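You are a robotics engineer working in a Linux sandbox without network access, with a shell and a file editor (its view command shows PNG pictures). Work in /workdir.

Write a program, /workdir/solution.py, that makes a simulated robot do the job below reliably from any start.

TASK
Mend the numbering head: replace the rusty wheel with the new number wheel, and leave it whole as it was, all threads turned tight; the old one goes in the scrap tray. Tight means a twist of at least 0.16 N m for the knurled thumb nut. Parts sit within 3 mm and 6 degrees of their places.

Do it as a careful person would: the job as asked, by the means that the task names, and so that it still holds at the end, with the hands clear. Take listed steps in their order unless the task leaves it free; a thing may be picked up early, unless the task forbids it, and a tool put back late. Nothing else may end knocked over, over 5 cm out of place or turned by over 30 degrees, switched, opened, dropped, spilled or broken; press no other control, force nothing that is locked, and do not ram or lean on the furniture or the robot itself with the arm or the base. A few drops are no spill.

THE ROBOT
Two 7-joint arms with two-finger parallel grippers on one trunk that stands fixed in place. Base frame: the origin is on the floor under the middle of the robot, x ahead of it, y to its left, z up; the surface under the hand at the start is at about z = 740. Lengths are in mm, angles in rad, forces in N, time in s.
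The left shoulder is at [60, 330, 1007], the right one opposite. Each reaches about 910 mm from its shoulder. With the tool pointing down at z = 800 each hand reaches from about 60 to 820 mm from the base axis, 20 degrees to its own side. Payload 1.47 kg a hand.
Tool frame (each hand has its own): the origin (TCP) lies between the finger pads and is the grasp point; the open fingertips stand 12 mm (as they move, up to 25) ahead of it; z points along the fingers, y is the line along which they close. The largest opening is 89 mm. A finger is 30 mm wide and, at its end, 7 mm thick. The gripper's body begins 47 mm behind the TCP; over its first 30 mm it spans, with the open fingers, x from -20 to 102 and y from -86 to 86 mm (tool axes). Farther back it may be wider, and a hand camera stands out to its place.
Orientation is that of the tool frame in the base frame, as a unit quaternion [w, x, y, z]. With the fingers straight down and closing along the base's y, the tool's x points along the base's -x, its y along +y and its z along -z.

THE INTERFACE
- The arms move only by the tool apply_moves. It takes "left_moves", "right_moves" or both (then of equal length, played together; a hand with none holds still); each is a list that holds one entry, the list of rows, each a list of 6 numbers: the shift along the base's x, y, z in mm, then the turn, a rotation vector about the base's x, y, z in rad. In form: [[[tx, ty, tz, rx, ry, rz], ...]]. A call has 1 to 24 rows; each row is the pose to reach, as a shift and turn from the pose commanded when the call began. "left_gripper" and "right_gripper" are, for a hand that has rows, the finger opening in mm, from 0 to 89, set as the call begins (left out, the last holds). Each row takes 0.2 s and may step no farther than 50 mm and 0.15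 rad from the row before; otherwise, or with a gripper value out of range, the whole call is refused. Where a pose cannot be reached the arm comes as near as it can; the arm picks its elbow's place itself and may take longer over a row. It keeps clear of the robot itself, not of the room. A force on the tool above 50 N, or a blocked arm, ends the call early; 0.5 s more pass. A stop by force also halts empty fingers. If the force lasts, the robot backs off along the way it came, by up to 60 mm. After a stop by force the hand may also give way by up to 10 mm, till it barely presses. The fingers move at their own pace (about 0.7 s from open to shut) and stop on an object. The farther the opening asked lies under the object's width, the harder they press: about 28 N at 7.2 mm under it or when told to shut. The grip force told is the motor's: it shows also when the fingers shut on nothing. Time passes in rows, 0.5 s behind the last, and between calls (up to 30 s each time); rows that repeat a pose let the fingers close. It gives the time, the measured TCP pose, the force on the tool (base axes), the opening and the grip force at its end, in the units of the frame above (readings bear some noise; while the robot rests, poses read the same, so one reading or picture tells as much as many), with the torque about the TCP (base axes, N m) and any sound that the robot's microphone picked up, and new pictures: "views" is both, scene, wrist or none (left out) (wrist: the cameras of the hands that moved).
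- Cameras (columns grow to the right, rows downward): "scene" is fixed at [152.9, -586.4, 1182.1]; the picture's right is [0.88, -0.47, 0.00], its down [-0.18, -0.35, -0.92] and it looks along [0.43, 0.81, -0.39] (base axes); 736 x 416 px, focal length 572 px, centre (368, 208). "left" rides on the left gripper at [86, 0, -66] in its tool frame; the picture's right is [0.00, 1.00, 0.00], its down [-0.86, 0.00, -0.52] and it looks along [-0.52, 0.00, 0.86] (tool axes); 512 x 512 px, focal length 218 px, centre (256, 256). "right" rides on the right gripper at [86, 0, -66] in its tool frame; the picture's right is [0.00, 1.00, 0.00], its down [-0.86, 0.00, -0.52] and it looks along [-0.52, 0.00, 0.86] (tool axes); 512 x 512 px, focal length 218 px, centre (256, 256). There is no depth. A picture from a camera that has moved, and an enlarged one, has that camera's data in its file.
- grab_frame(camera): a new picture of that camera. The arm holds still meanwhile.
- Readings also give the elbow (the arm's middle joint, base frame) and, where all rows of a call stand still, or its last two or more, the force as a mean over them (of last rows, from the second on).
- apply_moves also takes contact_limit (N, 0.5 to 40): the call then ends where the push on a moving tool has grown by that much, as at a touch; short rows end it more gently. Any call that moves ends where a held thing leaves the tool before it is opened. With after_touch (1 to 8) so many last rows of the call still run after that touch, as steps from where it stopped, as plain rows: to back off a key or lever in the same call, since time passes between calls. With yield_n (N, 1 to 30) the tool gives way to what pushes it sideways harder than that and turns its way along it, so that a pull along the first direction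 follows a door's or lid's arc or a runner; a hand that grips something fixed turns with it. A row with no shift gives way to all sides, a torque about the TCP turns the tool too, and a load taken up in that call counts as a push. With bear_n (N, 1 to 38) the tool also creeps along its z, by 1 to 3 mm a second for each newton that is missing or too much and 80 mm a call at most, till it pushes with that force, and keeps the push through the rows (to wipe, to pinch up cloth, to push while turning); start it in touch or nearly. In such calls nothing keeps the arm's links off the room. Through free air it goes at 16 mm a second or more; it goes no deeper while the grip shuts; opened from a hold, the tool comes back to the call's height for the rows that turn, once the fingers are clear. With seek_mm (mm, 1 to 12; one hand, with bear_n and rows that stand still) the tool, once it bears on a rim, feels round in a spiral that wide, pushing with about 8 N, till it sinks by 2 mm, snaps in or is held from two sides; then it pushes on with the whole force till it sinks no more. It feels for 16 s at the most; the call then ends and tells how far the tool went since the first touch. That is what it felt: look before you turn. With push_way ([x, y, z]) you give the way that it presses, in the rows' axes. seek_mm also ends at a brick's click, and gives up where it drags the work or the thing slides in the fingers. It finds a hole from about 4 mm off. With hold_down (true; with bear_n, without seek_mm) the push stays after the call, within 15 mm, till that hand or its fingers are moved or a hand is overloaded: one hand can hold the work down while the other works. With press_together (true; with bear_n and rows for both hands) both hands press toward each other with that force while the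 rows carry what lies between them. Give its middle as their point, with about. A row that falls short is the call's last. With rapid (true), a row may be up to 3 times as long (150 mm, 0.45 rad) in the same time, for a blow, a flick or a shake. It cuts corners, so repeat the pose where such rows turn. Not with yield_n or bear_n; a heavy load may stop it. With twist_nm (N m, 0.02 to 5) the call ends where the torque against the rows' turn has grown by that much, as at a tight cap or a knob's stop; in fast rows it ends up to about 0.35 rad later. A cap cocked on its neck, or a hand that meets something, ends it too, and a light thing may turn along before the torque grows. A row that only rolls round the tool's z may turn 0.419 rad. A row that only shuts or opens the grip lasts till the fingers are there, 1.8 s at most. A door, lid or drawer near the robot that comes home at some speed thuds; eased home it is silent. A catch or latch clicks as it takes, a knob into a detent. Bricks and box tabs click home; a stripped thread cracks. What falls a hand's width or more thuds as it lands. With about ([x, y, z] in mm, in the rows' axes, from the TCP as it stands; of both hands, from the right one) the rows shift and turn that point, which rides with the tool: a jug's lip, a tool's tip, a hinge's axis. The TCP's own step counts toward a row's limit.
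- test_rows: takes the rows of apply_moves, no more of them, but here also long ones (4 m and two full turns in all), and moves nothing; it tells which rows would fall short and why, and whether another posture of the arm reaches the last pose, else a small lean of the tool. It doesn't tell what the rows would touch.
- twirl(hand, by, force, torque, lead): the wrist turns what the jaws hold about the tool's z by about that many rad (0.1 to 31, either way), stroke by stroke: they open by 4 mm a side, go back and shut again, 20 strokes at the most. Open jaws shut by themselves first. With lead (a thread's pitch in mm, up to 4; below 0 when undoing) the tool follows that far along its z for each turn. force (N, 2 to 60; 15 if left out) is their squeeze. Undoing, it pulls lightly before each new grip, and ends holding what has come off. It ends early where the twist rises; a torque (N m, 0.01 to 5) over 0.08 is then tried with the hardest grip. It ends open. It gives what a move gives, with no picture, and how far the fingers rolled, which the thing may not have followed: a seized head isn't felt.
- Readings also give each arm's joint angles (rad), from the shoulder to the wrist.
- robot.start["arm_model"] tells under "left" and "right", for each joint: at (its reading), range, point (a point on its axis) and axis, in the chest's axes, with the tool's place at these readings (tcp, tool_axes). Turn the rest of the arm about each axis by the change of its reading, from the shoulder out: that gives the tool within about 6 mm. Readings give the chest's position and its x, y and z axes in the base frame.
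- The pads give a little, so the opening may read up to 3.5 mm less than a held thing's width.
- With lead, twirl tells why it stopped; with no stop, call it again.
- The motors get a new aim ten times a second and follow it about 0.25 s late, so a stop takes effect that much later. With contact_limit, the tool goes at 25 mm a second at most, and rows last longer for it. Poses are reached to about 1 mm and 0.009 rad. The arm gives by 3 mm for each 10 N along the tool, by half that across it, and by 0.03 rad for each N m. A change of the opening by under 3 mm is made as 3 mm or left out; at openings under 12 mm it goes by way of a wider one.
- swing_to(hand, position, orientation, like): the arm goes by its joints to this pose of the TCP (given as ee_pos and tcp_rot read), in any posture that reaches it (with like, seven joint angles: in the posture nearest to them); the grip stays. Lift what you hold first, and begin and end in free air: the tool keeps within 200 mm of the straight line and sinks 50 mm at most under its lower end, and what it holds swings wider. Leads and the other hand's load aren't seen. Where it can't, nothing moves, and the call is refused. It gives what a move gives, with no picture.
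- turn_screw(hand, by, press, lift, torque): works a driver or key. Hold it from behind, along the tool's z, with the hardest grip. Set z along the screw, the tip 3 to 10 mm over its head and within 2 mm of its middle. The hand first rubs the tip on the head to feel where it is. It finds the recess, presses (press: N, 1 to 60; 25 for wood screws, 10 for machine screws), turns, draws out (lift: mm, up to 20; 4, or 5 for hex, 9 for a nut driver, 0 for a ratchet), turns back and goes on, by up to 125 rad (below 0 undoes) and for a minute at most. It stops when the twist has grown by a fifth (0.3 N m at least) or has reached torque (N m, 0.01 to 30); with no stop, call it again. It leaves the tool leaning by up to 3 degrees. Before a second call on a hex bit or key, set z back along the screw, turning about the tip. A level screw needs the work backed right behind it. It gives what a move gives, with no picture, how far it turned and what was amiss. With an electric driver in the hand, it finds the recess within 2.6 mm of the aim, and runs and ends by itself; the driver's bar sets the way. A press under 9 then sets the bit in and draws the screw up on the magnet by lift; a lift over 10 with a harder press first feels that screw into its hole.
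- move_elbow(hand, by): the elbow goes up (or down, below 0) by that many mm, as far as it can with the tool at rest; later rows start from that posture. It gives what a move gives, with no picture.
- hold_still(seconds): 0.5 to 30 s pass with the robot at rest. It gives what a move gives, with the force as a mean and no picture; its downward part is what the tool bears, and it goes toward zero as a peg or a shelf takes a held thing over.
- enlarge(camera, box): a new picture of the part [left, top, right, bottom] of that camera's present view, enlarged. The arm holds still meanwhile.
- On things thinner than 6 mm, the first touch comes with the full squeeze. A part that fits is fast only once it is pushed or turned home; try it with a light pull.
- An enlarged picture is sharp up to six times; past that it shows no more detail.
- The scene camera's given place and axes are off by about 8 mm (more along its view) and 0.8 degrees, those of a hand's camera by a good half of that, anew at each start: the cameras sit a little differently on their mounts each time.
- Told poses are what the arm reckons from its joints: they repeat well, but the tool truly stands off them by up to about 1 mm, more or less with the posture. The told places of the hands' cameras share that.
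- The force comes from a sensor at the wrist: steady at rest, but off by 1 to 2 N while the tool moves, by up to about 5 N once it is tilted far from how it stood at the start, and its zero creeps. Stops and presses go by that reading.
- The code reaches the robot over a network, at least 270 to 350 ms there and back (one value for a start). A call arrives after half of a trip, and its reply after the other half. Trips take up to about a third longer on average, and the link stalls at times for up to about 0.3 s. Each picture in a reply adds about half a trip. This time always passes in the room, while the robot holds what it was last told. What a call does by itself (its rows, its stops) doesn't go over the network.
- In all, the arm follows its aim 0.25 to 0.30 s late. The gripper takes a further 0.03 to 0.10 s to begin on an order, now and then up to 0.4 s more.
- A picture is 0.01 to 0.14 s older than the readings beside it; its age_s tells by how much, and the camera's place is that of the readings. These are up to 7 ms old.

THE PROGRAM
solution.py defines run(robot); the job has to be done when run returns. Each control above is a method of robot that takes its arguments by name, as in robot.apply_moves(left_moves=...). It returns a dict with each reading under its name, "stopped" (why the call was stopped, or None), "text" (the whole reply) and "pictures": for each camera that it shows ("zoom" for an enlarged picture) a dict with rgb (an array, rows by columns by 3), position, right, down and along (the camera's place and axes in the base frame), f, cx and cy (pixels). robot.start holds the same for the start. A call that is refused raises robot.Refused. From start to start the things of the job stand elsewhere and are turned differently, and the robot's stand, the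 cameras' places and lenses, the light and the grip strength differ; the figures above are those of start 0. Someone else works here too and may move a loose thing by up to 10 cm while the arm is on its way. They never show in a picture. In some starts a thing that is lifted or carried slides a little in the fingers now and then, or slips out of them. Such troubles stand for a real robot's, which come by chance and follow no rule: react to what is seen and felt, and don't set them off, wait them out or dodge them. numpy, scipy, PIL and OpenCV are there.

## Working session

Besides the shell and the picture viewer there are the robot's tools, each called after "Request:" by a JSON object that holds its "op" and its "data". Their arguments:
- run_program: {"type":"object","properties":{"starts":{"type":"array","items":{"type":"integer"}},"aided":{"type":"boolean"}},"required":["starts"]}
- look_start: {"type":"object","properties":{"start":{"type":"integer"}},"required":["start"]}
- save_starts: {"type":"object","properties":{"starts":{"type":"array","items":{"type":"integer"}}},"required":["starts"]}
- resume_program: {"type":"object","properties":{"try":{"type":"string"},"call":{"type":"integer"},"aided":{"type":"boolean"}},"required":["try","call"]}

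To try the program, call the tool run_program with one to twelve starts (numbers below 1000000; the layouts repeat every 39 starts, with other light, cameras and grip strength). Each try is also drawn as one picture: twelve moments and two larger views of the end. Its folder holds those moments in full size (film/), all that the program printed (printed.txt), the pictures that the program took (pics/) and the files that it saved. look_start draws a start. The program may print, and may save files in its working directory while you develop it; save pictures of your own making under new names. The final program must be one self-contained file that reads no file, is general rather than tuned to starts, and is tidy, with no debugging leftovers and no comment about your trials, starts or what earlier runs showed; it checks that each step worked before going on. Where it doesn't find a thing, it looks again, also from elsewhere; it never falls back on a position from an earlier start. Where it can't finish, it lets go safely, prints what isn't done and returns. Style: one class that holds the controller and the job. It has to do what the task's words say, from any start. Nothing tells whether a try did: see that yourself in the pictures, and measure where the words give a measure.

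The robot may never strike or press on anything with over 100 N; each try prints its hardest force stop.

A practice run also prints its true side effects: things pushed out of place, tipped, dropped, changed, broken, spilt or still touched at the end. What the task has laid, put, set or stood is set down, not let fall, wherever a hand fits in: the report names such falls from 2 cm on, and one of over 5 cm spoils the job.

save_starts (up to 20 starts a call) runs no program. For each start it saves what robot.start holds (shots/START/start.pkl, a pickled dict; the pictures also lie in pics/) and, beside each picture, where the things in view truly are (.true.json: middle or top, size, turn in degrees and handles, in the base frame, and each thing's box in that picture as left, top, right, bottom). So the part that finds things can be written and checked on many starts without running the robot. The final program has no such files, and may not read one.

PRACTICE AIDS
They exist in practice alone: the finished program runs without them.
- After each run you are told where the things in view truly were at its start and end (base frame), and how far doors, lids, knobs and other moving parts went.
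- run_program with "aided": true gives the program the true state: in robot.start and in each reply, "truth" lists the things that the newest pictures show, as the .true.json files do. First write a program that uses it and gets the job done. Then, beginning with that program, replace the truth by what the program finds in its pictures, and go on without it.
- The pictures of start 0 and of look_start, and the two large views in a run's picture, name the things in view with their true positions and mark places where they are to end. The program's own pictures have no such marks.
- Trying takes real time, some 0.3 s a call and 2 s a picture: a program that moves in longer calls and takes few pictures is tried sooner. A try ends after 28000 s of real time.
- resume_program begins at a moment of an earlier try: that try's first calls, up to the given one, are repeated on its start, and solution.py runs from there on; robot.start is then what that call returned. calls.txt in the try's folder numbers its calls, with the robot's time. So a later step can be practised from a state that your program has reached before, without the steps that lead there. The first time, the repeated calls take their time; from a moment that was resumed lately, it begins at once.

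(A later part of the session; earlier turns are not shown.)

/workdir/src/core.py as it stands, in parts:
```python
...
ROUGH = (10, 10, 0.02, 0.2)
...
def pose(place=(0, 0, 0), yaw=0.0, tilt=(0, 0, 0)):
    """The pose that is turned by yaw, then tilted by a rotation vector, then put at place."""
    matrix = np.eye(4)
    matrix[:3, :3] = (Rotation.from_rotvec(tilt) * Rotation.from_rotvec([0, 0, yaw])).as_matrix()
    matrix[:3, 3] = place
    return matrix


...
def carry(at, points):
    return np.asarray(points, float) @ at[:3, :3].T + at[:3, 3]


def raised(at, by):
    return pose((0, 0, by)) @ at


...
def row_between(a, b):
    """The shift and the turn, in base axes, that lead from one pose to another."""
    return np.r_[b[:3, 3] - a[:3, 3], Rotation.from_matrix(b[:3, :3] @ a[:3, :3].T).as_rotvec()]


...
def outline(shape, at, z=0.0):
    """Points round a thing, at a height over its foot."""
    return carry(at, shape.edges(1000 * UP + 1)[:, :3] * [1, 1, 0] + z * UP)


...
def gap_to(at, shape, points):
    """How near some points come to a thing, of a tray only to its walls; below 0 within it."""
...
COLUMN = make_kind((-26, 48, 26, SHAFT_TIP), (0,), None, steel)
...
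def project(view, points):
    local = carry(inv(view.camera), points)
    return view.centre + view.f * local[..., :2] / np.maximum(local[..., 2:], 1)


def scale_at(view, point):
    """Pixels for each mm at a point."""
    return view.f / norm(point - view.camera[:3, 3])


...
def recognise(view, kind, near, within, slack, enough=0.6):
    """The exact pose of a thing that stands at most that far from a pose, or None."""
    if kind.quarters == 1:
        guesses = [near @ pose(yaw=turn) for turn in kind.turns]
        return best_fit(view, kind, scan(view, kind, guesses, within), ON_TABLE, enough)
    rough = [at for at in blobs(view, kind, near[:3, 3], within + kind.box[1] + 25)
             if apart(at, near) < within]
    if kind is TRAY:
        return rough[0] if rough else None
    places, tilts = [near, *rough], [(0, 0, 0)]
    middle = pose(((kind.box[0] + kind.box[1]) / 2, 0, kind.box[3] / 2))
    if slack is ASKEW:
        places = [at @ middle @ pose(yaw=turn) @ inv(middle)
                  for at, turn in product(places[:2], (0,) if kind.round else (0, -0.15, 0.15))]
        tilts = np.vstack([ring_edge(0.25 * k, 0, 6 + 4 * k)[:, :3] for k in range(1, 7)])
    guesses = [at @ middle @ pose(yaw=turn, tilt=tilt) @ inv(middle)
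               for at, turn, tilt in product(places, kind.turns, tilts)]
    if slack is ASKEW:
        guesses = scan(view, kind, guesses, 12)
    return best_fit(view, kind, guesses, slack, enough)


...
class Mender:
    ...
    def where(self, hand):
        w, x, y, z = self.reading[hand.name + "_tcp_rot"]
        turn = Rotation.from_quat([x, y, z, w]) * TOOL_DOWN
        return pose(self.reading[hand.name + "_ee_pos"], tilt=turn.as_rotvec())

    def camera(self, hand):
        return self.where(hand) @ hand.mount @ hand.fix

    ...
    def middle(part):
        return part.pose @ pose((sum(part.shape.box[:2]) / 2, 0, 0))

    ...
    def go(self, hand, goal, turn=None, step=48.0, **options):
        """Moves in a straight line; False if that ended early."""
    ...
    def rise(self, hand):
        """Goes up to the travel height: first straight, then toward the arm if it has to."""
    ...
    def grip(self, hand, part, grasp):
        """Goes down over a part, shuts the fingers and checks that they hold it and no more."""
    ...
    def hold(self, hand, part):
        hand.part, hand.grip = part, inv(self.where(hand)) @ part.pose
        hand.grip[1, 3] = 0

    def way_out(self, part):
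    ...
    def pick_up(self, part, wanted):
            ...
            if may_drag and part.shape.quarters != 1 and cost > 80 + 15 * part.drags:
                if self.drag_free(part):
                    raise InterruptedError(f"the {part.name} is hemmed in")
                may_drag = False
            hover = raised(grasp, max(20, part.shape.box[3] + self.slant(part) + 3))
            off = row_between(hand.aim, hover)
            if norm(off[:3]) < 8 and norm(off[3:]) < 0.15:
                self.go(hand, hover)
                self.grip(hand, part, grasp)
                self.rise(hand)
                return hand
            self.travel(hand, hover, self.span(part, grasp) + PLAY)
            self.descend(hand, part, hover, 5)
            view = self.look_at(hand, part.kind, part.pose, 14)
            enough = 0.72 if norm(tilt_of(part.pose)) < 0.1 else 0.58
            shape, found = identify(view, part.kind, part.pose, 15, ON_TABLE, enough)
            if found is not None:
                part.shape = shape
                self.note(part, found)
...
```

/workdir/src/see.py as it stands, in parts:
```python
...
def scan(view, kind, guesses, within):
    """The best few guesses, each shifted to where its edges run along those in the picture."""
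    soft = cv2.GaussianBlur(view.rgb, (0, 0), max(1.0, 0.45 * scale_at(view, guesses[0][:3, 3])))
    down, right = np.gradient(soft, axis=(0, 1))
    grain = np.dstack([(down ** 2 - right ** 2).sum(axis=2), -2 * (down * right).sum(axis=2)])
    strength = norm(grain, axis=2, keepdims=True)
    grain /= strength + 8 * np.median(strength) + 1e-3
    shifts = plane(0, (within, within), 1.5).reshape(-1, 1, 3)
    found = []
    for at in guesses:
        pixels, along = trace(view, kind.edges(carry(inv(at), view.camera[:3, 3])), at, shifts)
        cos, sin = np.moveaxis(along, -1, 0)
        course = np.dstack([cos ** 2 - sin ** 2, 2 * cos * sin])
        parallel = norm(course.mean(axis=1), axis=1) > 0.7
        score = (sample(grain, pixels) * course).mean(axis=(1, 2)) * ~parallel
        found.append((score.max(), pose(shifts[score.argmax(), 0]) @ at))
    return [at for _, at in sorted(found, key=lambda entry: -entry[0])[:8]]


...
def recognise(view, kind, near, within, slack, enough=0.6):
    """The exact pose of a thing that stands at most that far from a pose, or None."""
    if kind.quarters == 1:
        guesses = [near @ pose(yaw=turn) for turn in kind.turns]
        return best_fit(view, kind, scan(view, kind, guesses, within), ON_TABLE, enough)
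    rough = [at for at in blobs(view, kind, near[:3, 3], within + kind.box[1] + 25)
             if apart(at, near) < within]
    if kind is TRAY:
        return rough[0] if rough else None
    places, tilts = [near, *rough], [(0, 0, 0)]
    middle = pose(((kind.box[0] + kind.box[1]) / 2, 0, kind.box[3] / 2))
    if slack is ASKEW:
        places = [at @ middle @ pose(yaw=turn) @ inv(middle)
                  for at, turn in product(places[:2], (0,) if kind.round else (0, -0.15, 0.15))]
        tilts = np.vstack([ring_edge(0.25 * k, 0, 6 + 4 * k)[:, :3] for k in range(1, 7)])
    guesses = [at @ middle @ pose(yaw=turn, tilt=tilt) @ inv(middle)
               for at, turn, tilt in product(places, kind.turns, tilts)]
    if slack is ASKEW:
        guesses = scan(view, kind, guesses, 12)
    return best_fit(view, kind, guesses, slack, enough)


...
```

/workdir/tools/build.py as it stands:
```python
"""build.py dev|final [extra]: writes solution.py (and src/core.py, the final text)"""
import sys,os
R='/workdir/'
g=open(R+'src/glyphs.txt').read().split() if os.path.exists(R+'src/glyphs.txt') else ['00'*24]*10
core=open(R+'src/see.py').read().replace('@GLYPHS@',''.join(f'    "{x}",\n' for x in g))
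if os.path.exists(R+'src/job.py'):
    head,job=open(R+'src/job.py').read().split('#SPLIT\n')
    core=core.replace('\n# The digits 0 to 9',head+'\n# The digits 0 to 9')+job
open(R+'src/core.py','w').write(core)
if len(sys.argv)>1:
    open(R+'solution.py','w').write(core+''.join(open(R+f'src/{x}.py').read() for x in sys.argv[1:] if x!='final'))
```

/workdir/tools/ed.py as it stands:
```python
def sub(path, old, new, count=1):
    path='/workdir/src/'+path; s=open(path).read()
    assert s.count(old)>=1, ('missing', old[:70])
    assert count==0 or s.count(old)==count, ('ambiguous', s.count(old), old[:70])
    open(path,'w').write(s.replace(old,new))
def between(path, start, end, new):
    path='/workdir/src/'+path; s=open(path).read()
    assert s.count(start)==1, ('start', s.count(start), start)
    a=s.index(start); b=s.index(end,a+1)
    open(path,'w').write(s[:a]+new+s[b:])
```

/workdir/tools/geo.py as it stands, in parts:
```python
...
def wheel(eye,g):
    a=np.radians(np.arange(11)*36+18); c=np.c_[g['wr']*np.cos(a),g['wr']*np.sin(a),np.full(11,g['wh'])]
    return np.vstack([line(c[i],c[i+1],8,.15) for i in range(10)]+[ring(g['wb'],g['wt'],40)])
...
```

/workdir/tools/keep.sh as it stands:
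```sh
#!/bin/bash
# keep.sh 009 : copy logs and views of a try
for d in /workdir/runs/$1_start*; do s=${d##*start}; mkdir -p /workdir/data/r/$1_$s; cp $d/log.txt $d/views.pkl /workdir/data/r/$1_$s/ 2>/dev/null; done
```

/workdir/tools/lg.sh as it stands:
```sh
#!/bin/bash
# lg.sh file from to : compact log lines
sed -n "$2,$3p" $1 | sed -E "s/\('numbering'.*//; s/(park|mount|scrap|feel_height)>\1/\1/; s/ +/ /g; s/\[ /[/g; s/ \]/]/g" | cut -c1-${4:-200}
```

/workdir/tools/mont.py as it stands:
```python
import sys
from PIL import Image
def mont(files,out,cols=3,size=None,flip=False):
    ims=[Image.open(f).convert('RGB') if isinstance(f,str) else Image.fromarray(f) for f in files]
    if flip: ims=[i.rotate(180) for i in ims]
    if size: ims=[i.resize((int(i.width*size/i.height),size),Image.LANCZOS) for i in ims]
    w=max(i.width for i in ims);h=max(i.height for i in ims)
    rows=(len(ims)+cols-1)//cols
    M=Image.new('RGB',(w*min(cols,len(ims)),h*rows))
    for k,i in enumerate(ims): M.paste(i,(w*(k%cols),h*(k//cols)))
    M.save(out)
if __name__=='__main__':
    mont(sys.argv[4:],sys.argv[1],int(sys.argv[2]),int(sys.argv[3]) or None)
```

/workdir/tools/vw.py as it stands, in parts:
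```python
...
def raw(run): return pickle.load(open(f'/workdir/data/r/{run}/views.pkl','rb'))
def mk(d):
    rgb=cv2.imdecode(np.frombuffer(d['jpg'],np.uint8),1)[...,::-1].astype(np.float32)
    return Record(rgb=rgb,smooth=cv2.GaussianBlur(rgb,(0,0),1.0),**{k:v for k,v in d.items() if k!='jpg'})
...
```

Request:
{"op": "run_program", "data": {"starts": [3,7,19,25,9,22], "aided": true}}

```text
start 3: the program ran to its end; ended at 927 s after 416 calls; force stops 0; side effects: none; picture: runs/032_start3/film.png
truly, at the start (base frame, mm): numbering head stand middle [574.0, -139.0, 796.0], turned -124.0 degrees; number wheel middle [567.0, -135.0, 778.0], turned -124.0 degrees; number wheel middle [567.0, -135.0, 790.0], turned -124.0 degrees; number wheel middle [567.0, -135.0, 802.0], turned -124.0 degrees; new number wheel middle [618.0, -388.0, 746.0], turned -147.0 degrees; number wheel middle [567.0, -135.0, 826.0], turned -124.0 degrees; end plate middle [580.0, -143.0, 836.0], turned -124.0 degrees; knurled thumb nut middle [567.0, -135.0, 849.0], turned -124.0 degrees; rusty wheel middle [567.0, -135.0, 814.0], turned -124.0 degrees; scrap top [635.0, 99.0, 744.0], turned -76.0 degrees; scrap tray middle [635.0, 99.0, 751.0], turned -76.0 degrees
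truly, at the end (base frame, mm): numbering head stand middle [574.0, -139.0, 796.0], turned -124.0 degrees; number wheel middle [567.0, -135.0, 778.0], turned -124.0 degrees; number wheel middle [567.0, -135.0, 790.0], turned -124.0 degrees; number wheel middle [567.0, -135.0, 802.0], turned -124.0 degrees; new number wheel middle [618.0, -388.0, 746.0], turned -147.0 degrees; number wheel middle [567.0, -135.0, 826.0], turned -124.0 degrees; end plate middle [453.0, -57.0, 744.0], turned -113.0 degrees; knurled thumb nut middle [486.0, -263.0, 748.0], turned -79.0 degrees; rusty wheel middle [567.0, -135.0, 814.0], turned -124.0 degrees; scrap top [635.0, 99.0, 744.0], turned -76.0 degrees
thu: 81,306,13/65 ok; 25,1,107/1 ok; end: 26,-42,31/14 ok; 45,94,3/180 ok; 58,-63,27/0 ok1; 19,-120,3/0 ok; 14,2,105/11 ok; 4,-2,114/16 ok; 
Stopped: end. Not done: .

start 7: the program ran to its end; ended at 1394 s after 482 calls; force stops 0; side effects: none; picture: runs/032_start7/film.png
truly, at the start (base frame, mm): numbering head stand middle [685.0, 60.0, 796.0], turned -69.0 degrees; number wheel middle [677.0, 57.0, 778.0], turned -69.0 degrees; number wheel middle [677.0, 57.0, 790.0], turned -69.0 degrees; number wheel middle [677.0, 57.0, 802.0], turned -69.0 degrees; new number wheel middle [701.0, -168.0, 746.0], turned 129.0 degrees; number wheel middle [677.0, 57.0, 826.0], turned -69.0 degrees; end plate middle [691.0, 62.0, 836.0], turned -69.0 degrees; knurled thumb nut middle [677.0, 57.0, 849.0], turned -69.0 degrees; rusty wheel middle [677.0, 57.0, 814.0], turned -69.0 degrees; scrap top [663.0, 236.0, 744.0], turned -84.0 degrees; scrap tray middle [663.0, 236.0, 751.0], turned -84.0 degrees
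truly, at the end (base frame, mm): numbering head stand middle [685.0, 60.0, 796.0], turned -69.0 degrees; number wheel middle [677.0, 57.0, 778.0], turned -69.0 degrees; number wheel middle [677.0, 57.0, 790.0], turned -69.0 degrees; number wheel middle [677.0, 57.0, 802.0], turned -77.0 degrees; new number wheel middle [701.0, -168.0, 746.0], turned 129.0 degrees; number wheel middle [586.0, 167.0, 746.0], turned 163.0 degrees; end plate middle [692.0, 57.0, 844.0], turned -86.0 degrees; knurled thumb nut middle [523.0, 80.0, 748.0], turned -98.0 degrees; rusty wheel middle [595.0, 133.0, 750.0], turned -159.0 degrees; scrap top [662.0, 242.0, 744.0], turned -87.0 degrees
thu: 23,2,107/1 ok; 16,4,109/13 ok1; end: 18,-31,40/57 ok; 23,-64,27/180 ok2; 0,93,17/157 ok; 38,53,27/0 ok; 13,-5,103/12 FAIL 481  is nowhere to be seen

Stopped: end. Not done: .

start 19: the program ran to its end; ended at 731 s after 372 calls; force stops 0; side effects: none; picture: runs/032_start19/film.png
truly, at the start (base frame, mm): numbering head stand middle [611.0, -26.0, 796.0], turned -66.0 degrees; number wheel middle [604.0, -29.0, 778.0], turned -66.0 degrees; number wheel middle [604.0, -29.0, 790.0], turned -66.0 degrees; number wheel middle [604.0, -29.0, 802.0], turned -66.0 degrees; new number wheel middle [633.0, -236.0, 746.0], turned 123.0 degrees; number wheel middle [604.0, -29.0, 826.0], turned -66.0 degrees; end plate middle [618.0, -23.0, 836.0], turned -66.0 degrees; knurled thumb nut middle [604.0, -29.0, 849.0], turned -66.0 degrees; rusty wheel middle [604.0, -29.0, 814.0], turned -66.0 degrees; scrap top [589.0, 184.0, 744.0], turned -88.0 degrees; scrap tray middle [589.0, 184.0, 751.0], turned -88.0 degrees
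truly, at the end (base frame, mm): 
thu: 27,6,108/1 ok; 16,-1,110/16 ok; end: 14,-5,108/21 ok1; 14,4,106/11 ok; 15,2,105/12 ok; 21,-114,4/180 ok; 6,54,28/180 ok; 22,42,33/168 ok; 
Stopped: end. Not done: .

start 25: the program ran to its end; ended at 1068 s after 467 calls; force stops 0; side effects: none; picture: runs/032_start25/film.png
truly, at the start (base frame, mm): numbering head stand middle [455.0, -192.0, 796.0], turned -133.0 degrees; number wheel middle [449.0, -187.0, 778.0], turned -133.0 degrees; number wheel middle [449.0, -187.0, 790.0], turned -133.0 degrees; number wheel middle [449.0, -187.0, 802.0], turned -133.0 degrees; new number wheel middle [675.0, -44.0, 746.0], turned -167.0 degrees; number wheel middle [449.0, -187.0, 826.0], turned -133.0 degrees; end plate middle [460.0, -197.0, 836.0], turned -133.0 degrees; knurled thumb nut middle [449.0, -187.0, 849.0], turned -133.0 degrees; rusty wheel middle [449.0, -187.0, 814.0], turned -133.0 degrees; scrap top [560.0, 84.0, 744.0], turned -90.0 degrees; scrap tray middle [560.0, 84.0, 751.0], turned -90.0 degrees
truly, at the end (base frame, mm): numbering head stand middle [455.0, -192.0, 796.0], turned -133.0 degrees; number wheel middle [449.0, -187.0, 778.0], turned -133.0 degrees; number wheel middle [449.0, -187.0, 790.0], turned -133.0 degrees; number wheel middle [449.0, -187.0, 802.0], turned -133.0 degrees; new number wheel middle [675.0, -44.0, 746.0], turned -167.0 degrees; number wheel middle [449.0, -187.0, 826.0], turned -133.0 degrees; end plate middle [446.0, -367.0, 744.0], turned 41.0 degrees; knurled thumb nut middle [440.0, -27.0, 748.0], turned -124.0 degrees; rusty wheel middle [449.0, -187.0, 814.0], turned -133.0 degrees; scrap top [560.0, 84.0, 744.0], turned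 -90.0 degrees
thu: -11,40,39/90 ok10; 10,-9,112/20 ok; end: 30,119,4/0 ok; 37,-105,4/180 ok; -8,107,4/0 ok; 8,84,16/133 ok1; 26,-120,4/180 ok; 14,4,106/169 ok; 
Stopped: end. Not done: .

start 9: the program ran to its end; ended at 1000 s after 398 calls; force stops 0; side effects: none; picture: runs/032_start9/film.png
truly, at the start (base frame, mm): numbering head stand middle [563.0, -16.0, 796.0], turned -68.0 degrees; number wheel middle [556.0, -19.0, 778.0], turned -68.0 degrees; number wheel middle [556.0, -19.0, 790.0], turned -68.0 degrees; number wheel middle [556.0, -19.0, 802.0], turned -68.0 degrees; new number wheel middle [589.0, -269.0, 746.0], turned 57.0 degrees; number wheel middle [556.0, -19.0, 826.0], turned -68.0 degrees; end plate middle [570.0, -13.0, 836.0], turned -68.0 degrees; knurled thumb nut middle [556.0, -19.0, 849.0], turned -68.0 degrees; rusty wheel middle [556.0, -19.0, 814.0], turned -68.0 degrees; scrap top [665.0, 154.0, 744.0], turned -98.0 degrees; scrap tray middle [665.0, 154.0, 751.0], turned -98.0 degrees; numbering head leaflet middle [775.0, -190.0, 873.0], turned -92.0 degrees
truly, at the end (base frame, mm): numbering head stand middle [563.0, -16.0, 796.0], turned -68.0 degrees; number wheel middle [556.0, -19.0, 778.0], turned -68.0 degrees; number wheel middle [556.0, -19.0, 790.0], turned -68.0 degrees; number wheel middle [556.0, -19.0, 802.0], turned -68.0 degrees; new number wheel middle [589.0, -269.0, 746.0], turned 57.0 degrees; number wheel middle [555.0, -19.0, 826.0], turned -68.0 degrees; end plate middle [553.0, 214.0, 744.0], turned 160.0 degrees; knurled thumb nut middle [430.0, 133.0, 748.0], turned -39.0 degrees; rusty wheel middle [555.0, -19.0, 814.0], turned -68.0 degrees
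thu: 20,4,108/1 ok; 19,5,108/1 ok; end: 5,118,4/0 ok; 14,-3,105/12 ok; 23,0,112/11 ok; 32,94,4/180 ok; 13,41,42/90 ok2; 1,-53,31/170 ok; 
Stopped: end. Not done: .

start 22: the program ran to its end; ended at 886 s after 387 calls; force stops 0; side effects: none; picture: runs/032_start22/film.png
truly, at the start (base frame, mm): numbering head stand middle [660.0, -70.0, 796.0], turned -118.0 degrees; number wheel middle [653.0, -66.0, 778.0], turned -118.0 degrees; number wheel middle [653.0, -66.0, 790.0], turned -118.0 degrees; number wheel middle [653.0, -66.0, 802.0], turned -118.0 degrees; new number wheel middle [527.0, -138.0, 746.0], turned 13.0 degrees; number wheel middle [653.0, -66.0, 826.0], turned -118.0 degrees; end plate middle [666.0, -74.0, 836.0], turned -118.0 degrees; knurled thumb nut middle [653.0, -67.0, 849.0], turned -118.0 degrees; rusty wheel middle [653.0, -66.0, 814.0], turned -118.0 degrees; scrap top [676.0, 127.0, 744.0], turned -100.0 degrees
truly, at the end (base frame, mm): 
thu: 16,-3,111/16 ok; 24,-16,109/1 ok; end: 142,15,5/0 ok1; 18,1,110/22 ok; 17,-64,29/180 ok; 25,-93,20/23 ok; None ok; -2,99,18/158 ok; 
Stopped: end. Not done: .
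```

```bash
cd /workdir && bash tools/keep.sh 032; grep -nE "DROP|FAIL|SETBACK|take_off [lr]|!!" data/r/032_7/log.txt | cut -c1-120; cat > /tmp/t7.py <<'E'
import sys; sys.path.insert(0,'/workdir/tools')
from vw import *
R=raw('032_7')['views']; last=None
for p,d in enumerate(R):
    r=[(t['centre'],t['yaw']) for t in d['truth'] or [] if 'rusty' in t['name']]
    if r and r!=last: print(p,r,d['stack']); last=r
E
python3 /tmp/t7.py
```

```text
80:== take_off left
86:== DROP thumb nut 23,2,107/1
103:== take_off left
111:== DROP thumb nut 16,4,109/13
127:== take_off left
134:  !! the thumb nut slipped from the fingers
136:== SETBACK the thumb nut slipped from the fingers
179:== take_off left
185:== DROP end plate 18,-31,40/57
315:== DROP end plate 23,-64,27/180
357:  !! the end plate slipped from the fingers
359:== SETBACK the end plate slipped from the fingers
378:  !! the end plate slipped from the fingers
380:== SETBACK the end plate slipped from the fingers
407:== DROP end plate 0,93,17/157
481:== DROP end plate 38,53,27/0
557:== DROP end plate 13,-5,103/12
861:== FAIL the end plate is nowhere to be seen
0 [([677.0, 57.0, 814.0], -69.0)] survey
32 [([677.0, 57.0, 814.0], -70.0)] find>find>see_on_shaft>see_head
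61 [([595.0, 134.0, 752.0], -158.0)] see_held>look_at
96 [([595.0, 133.0, 750.0], -159.0)] see_held>look_at
```

```bash
cd /workdir && bash tools/lg.sh data/r/032_7/log.txt 186 314 190 | grep -vE "None$|sight>look_at$" | cut -c1-175 | head -50; bash tools/lg.sh data/r/032_7/log.txt 558 566 150
```

```text
== FIND end plate real 513
137 220s l find>find>see_on_shaft>cross [677.4 58.0 903.7 y21.1 t0.0,0.5] aim[1. -0.7 1.5] F[-0.1 0. -1.2] M0.0 o56.3 j0.0,1.0,-2.35 
138 LOOK p32 l find>find>see_on_shaft>see_head
 FIT p32 STAND q0.91 n7 [677.5 57.7 739.5 y21.1 t0.0,-0.1]
139 LOOK p33 l find>find>see_on_shaft>look_at
 BEST l [667.6 54.1 795.6 y16.4 t8.9,-30.2] 133.1
140 227s l find>find>cross [667.8 54.0 906.1 y16.4 t-0.1,-0.1] aim[-0.2 0.1 -0.1] F[-0.2 -0.1 -0.2] M0.0 o70.5 j0.1,1.1,-2.41 
141 LOOK p34 l find>find>search>sight>spot
142 LOOK p35 l find>find>search>sight>look_at ('number wh', [677.0, 57.0, 778.0], -69.0, 0)
146 LOOK p39 l find>find>search>sight>look_at ('new numbe', [701.0, -168.0, 746.0], 129.0, 0)
147 267s l find>find>search>cross [677.4 62.5 1001.5 y1.9 t-0.2,-0.1] aim[-0.6 -0.3 -0.4] F[0.2 0. -0.6] M0.0 o88.7 j0.1,0.7,-2.68 
148 LOOK p40 l find>find>search>sight>spot
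 FIT p41 PLATE q0.62 n56 [661.6 60.4 796.0 y21.5 t3.1,3.1]
150 LOOK p42 l find>find>search>sight>look_at ('number wh', [677.0, 57.0, 778.0], -69.0, 0)
154 LOOK p46 l find>find>search>sight>look_at ('new numbe', [701.0, -168.0, 746.0], 129.0, 0)
156 311s l find>find>search>cross [621.0 200.2 1001.2 y21.9 t0.0,-0.1] aim[-0.1 1. -0.2] F[-0.2 -0.8 0.4] M0.0 o88.7 j0.0,1.5,-2.52 
157 LOOK p48 l find>find>search>sight>spot
160 LOOK p51 l find>find>search>sight>look_at ('end plate', [706.0, 35.0, 781.0], -61.0, 57)
166 360s l find>find>search>cross [536.7 9.7 1001.4 y110.6 t-0.1,0.1] aim[-0.2 -0.5 -0.4] F[-0.1 -0.4 -0.2] M0.01 o88.7 j-0.0,1.5,-0.63 
167 LOOK p57 l find>find>search>sight>spot
 FIT p59 PLATE q0.73 n56 [719.1 45.7 780.5 y-150.2 t49.5,27.7]
 BEST l [710.1 30.7 804.7 y119.5 t-15.2,-9.2] 174.5
 BEST l [709.4 32.4 809.6 y120.0 t0.0,0.0] 143.8
170 380s l pick_up>pick_up>drag_free>cross [698.2 37.1 909.0 y119.9 t-0.4,-0.0] aim[0. 0. 0.] F[0. -0.6 1.1] M-0.01 o0.0 j-0.1,0.7,-0.64 
171 384s l pick_up>pick_up>drag_free>lower [704.5 34.8 854.1 y120.0 t0.3,0.1] aim[-0.4 -0.2 -0.] F[-0.5 -0.2 1.4] M0.02 o0.0 j-0.1,0.7,-0.64 CONTACT
172 385s l pick_up>pick_up>drag_free>lower [704.5 34.7 854.0 y120.0 t0.3,0.1] aim[-0.4 -0.1 -0.] F[-0.6 -0.1 1.5] M0.01 o0.0 j-0.1,0.7,-0.64 CONTACT
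173 386s l pick_up>pick_up>drag_free>rise [704.4 35.3 888.6 y120.0 t0.3,-0.0] aim[-0.2 -0.6 0.3] F[0.3 -0.5 0.2] M0.01 o0.0 j-0.1,0.6,-0.63 
174 388s l pick_up>pick_up>drag_free>rise [698.4 37.0 906.2 y120.0 t0.2,-0.1] aim[0.3 0.1 -0.2] F[-0.1 -0.7 0.5] M0.01 o0.0 j-0.1,0.7,-0.63 
175 389s l pick_up>pick_up>cross [710.2 31.4 905.7 y119.7 t-14.8,-9.0] aim[-0.1 -0.6 0.1] F[-0.6 -0.6 -0.3] M0.05 o77.1 j0.0,1.2,-0.77 
176 392s l pick_up>pick_up>descend>lower [710.6 31.3 846.6 y119.7 t-14.8,-9.0] aim[-0.4 -0.5 -0.2] F[-0.8 -0.8 0.1] M0.06 o77.1 j0.0,1.3,-0.79 
177 LOOK p60 l pick_up>pick_up>look_at ('end plate', [706.0, 35.0, 781.0], -61.0, 57)
 FIT p60 PLATE q0.80 n14 [692.6 30.5 779.3 y29.7 t49.3,28.0]
 BEST l [709.8 30.5 803.8 y119.6 t-15.4,-8.8] 184.2
178 394s l pick_up>pick_up [710.1 30.5 844.3 y119.7 t-15.4,-8.9] aim[-0.3 -0. 0.6] F[-0.7 -0.7 0.3] M0.06 o77.1 j0.0,1.3,-0.80 
179 397s l pick_up>pick_up>grip>descend>lower [710.0 29.1 805.8 y119.8 t-15.2,-8.8] aim[-0.2 1.4 -2.] F[0.5 -2.4 3.3] M0.09 o77.1 j0.1,1.3,-0.81 
180 398s l pick_up>pick_up>grip>wait [710.3 29.6 805.6 y119.8 t-15.0,-8.6] aim[-0.5 0.9 -1.8] F[4. -3.5 1.7] M0.03 o66.1 j0.1,1.3,-0.81 
181 400s l pick_up>pick_up>rise [709.7 30.8 904.8 y119.8 t-15.0,-8.7] aim[0.1 -0.3 0.8] F[-0.4 -1.2 -1.5] M0.05 o66.1 j0.1,1.2,-0.76 
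== pick_up left
182 LOOK p61 l see_held>look_at
183 LOOK p62 l park>see_held>look_at
184 403s l park>set_down>cross [539.0 0.7 905.9 y109.1 t-30.0,-10.5] aim[-0.3 -0.8 0.] F[-0.8 -0.8 -1.1] M0.1 o66.1 j0.3,2.1,-1.25 
185 405s l park>set_down [539.5 -0.3 812.9 y109.0 t-30.1,-10.4] aim[-0.7 0.1 -0.1] F[-1. -0.8 -0.5] M0.11 o66.1 j0.4,2.1,-1.46 
186 408s l park>set_down>lower [539.4 0.1 779.9 y109.2 t-30.2,-10.4] aim[-0.7 -0.3 0.] F[-1.3 -0.5 0.5] M0.11 o66.1 j0.5,2.1,-1.54 CONTACT
187 409s l park>set_down>let_go>wait [538.7 0.3 779.6 y109.2 t-30.2,-10.4] aim[-0. -0.5 0.3] F[-1. -0.7 0.4] M0.11 o76.8 j0.5,2.1,-1.54 
188 411s l park>set_down>rise [538.8 0.2 906.2 y108.9 t-30.3,-10.3] aim[-0.1 -0.3 -0.2] F[-0.6 -0.9 0.1] M0.07 o76.8 j0.3,2.1,-1.25 
== park True
== FIND end plate real 855
 BEST l [552.7 7.4 766.4 y19.1 t0.0,0.0] 0.6
189 415s l find>find>cross [552.0 7.7 905.1 y19.0 t0.1,0.1] aim[0.6 -0.2 0.6] F[-0.1 -0.8 0.3] M0.01 o69.6 j0.3,1.6,-2.12 
190 LOOK p63 l find>find>search>sight>spot
== FIND end plate real 1421
342 804s l find>find>see_on_shaft>cross [678.3 57.6 905.6 y3.4 t0.1,0.1] aim[0.1 -0.3 0.2] F[-0.1 -0.2 0.5] M0.01 o56.3 j0.1,1.0,-2.62 
343 LOOK p119 l find>find>see_on_shaft>see_head
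 FIT p119 STAND q0.98 n1 [678.1 57.6 740.5 y21.2 t0.0,-0.1]
344 LOOK p120 l find>find>see_on_shaft>look_at ('end plate', [692.0, 57.0, 844.0], -86.0, 12)
 FIT p120 PLATE q0.38 n42 None
 FIT p120 PLATE q0.41 n56 None
 BEST l [654.4 55.3 793.9 y4.5 t0.9,-11.4] 149.2
345 815s l find>find>cross [654.5 55.6 906.5 y4.4 t0.2,0.1] aim[-0.1 -0.2 -0.4] F[-0.5 -0.3 0.8] M0.01 o70.5 j0.1,1.2,-2.58 
```

```bash
cd /workdir && python3 tools/vw.py a1 032_7:59,60,61,120
```

```text
(no output)
```

View /workdir/view/a1.png

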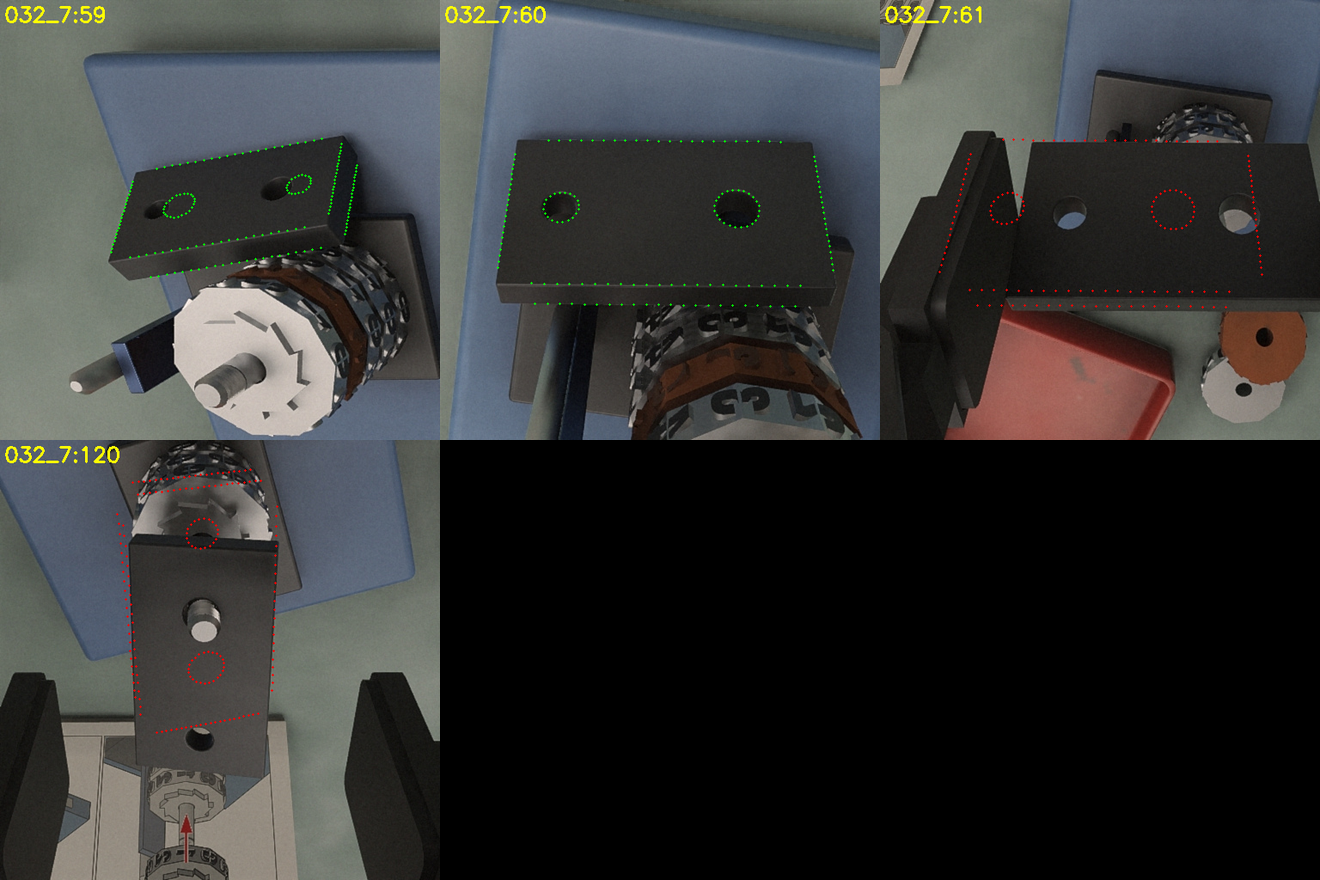

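```bash
cd /workdir && python3 tools/build.py && cp src/core.py /tmp/core_old.py && cat > /tmp/e3.py <<'E'
import sys; sys.path.insert(0,'/workdir/tools')
from ed import *
sub('job.py','''        hand.part, hand.grip = part, inv(self.where(hand)) @ part.pose
        hand.grip[1, 3] = 0
''','''        """Notes how a part lies in the fingers, which have drawn it to their middle."""
        aside = (inv(self.where(hand)) @ self.middle(part))[1, 3]
        hand.part, hand.grip = part, pose((0, -aside, 0)) @ inv(self.where(hand)) @ part.pose

    def lift(self, hand):
        """Lifts a loose part; beside the stack, first away from it so that it hooks no wheel."""
        if gap_to(self.head.pose, COLUMN, outline(hand.part.shape, hand.part.pose)) < 3:
            away = row_between(self.head.pose, self.middle(hand.part))[:2]
            self.go(hand, pose((*10 * away / norm(away), 4)) @ hand.aim)
        self.rise(hand)
''')
sub('job.py','''                self.grip(hand, part, grasp)
                self.rise(hand)
''','''                self.grip(hand, part, grasp)
                self.lift(hand)
''')
sub('see.py','''                  for at, turn in product(places[:2], (0,) if kind.round else (0, -0.15, 0.15))]
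''','''                  for at, turn in product(places[:2], [0] if kind.round else np.arange(-2, 3) / 7)]
''')
E
python3 /tmp/e3.py; python3 tools/build.py; cat > /tmp/t8.py <<'E'
import sys,time,glob; sys.path[:0]=['/workdir/tools','/tmp']
from vw import *
import core_old
from multiprocessing import Pool
cv2.setNumThreads(1)
def job(run):
    out=[]; seen={}
    try: R=raw(run)['views']
    except Exception: return out
    for p,d in enumerate(R):
        F=d['fits']
        if not F or F[0][0]!='PLATE' or F[0][3] is not None or not d['truth']: continue
        T=[t for t in d['truth'] if 'plate' in t['name']]
        if not T: continue
        c=np.array(T[0]['centre']); v=mk(d); near=F[0][1][0]
        if 'see_on_shaft' in d['stack']:
            near=raised(near,8)
            if norm(c-near[:3,3])>35: continue
        elif 'sight' in d['stack'] and tuple(F[0][2])==ROUGH:
            eye=v.camera[:3,3]; near=pose(10*(eye-near[:3,3])/(eye[2]-740))@near
            if norm(project(v,c)-project(v,carry(near,[15,0,4])))/scale_at(v,c)>20: continue
        else: continue
        key=tuple(np.round(c/10)); seen[key]=seen.get(key,0)+1
        if seen[key]>3: continue
        r=[]
        for m in (core_old,core):
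            f=m.recognise(v,m.PLATE,near,35,m.ASKEW,0.62)
            r.append(0 if f is None else 1 if norm(carry(f,[15,0,4])-c)<9 else -1)
        out.append((run,p,*r))
    return out
runs=sorted(os.path.basename(r) for r in glob.glob('/workdir/data/r/0[23]*'))
with Pool(4) as P: res=sum(P.map(job,runs,1),[])
from collections import Counter
print(Counter(r[2:] for r in res)); print([r for r in res if r[2]!=r[3]])
E
OMP_NUM_THREADS=1 python3 /tmp/t8.py
```

```text
Still running in the background as job /tmp/bash_jobs.1000/63f4acb20937 (pid 11459).
```

```bash
cat /tmp/bash_jobs.1000/63f4acb20937/std{out,err}
```

```text
Counter({(1, 1): 37, (0, 0): 30, (1, 0): 3, (0, 1): 2, (-1, -1): 1})
[('028_6', 32, 1, 0), ('030_34', 184, 1, 0), ('031_34', 105, 0, 1), ('032_7', 120, 0, 1), ('032_9', 80, 1, 0)]
```

```bash
cd /workdir && python3 - <<'E'
import sys; sys.path.insert(0,'/workdir/tools')
from ed import *
sub('see.py','''        places = [at @ middle @ pose(yaw=turn) @ inv(middle)
                  for at, turn in product(places[:2], [0] if kind.round else np.arange(-2, 3) / 7)]
''','''        places = [at @ middle @ pose(yaw=0.15 * k) @ inv(middle)
                  for at, k in product(places[:2], [0] if kind.round else range(-2, 3))]
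''')
sub('see.py','key=lambda entry: -entry[0])[:8]]','key=lambda entry: -entry[0])[:14]]')
E
python3 tools/build.py; sed -i 's/for m in (core_old,core):/for m in (core,):/; s/print(\[r for r in res if r\[2\]!=r\[3\]\])/print([r[:2] for r in res if r[2]<1])/' /tmp/t8.py; OMP_NUM_THREADS=1 timeout 570 python3 /tmp/t8.py
```

```text
Counter({(1,): 42, (0,): 30, (-1,): 1})
[('028_9', 104), ('030_19', 137), ('030_19', 149), ('030_3', 143), ('030_3', 144), ('030_7', 165), ('030_7', 172), ('031_12', 159), ('031_12', 170), ('031_12', 198), ('031_12', 207), ('031_25', 55), ('031_25', 69), ('031_3', 52), ('031_3', 61), ('031_3', 66), ('031_34', 146), ('031_34', 163), ('031_34', 174), ('031_7', 57), ('031_7', 64), ('032_25', 105), ('032_25', 110), ('032_7', 51), ('032_7', 126), ('032_7', 133), ('032_9', 84), ('032_9', 93), ('032_9', 106), ('032_9', 107), ('032_9', 113)]
```

```bash
cd /workdir && python3 tools/build.py final && python3 tools/lint.py; wc -l solution.py; awk 'length>100{print FILENAME": "FNR}' solution.py; cp solution.py final_b.py; rm -rf src_v4; cp -r src src_v4; grep -nE "truth|open\(|pickle|print\(" solution.py
```

```text
unused method __init__
unused fn run
wheel_edges unused {'eye'}
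nut_edges unused {'eye'}
undefined []
1690 solution.py
1679:            print("The head is mended and its nut is tight; the rusty wheel is in the scrap tray.")
1681:            print(f"Stopped: {trouble}. Not done: {'; '.join(self.to_do)}.")
1686:                print(f"While the {hand.name} hand was being cleared: {trouble}.")
```

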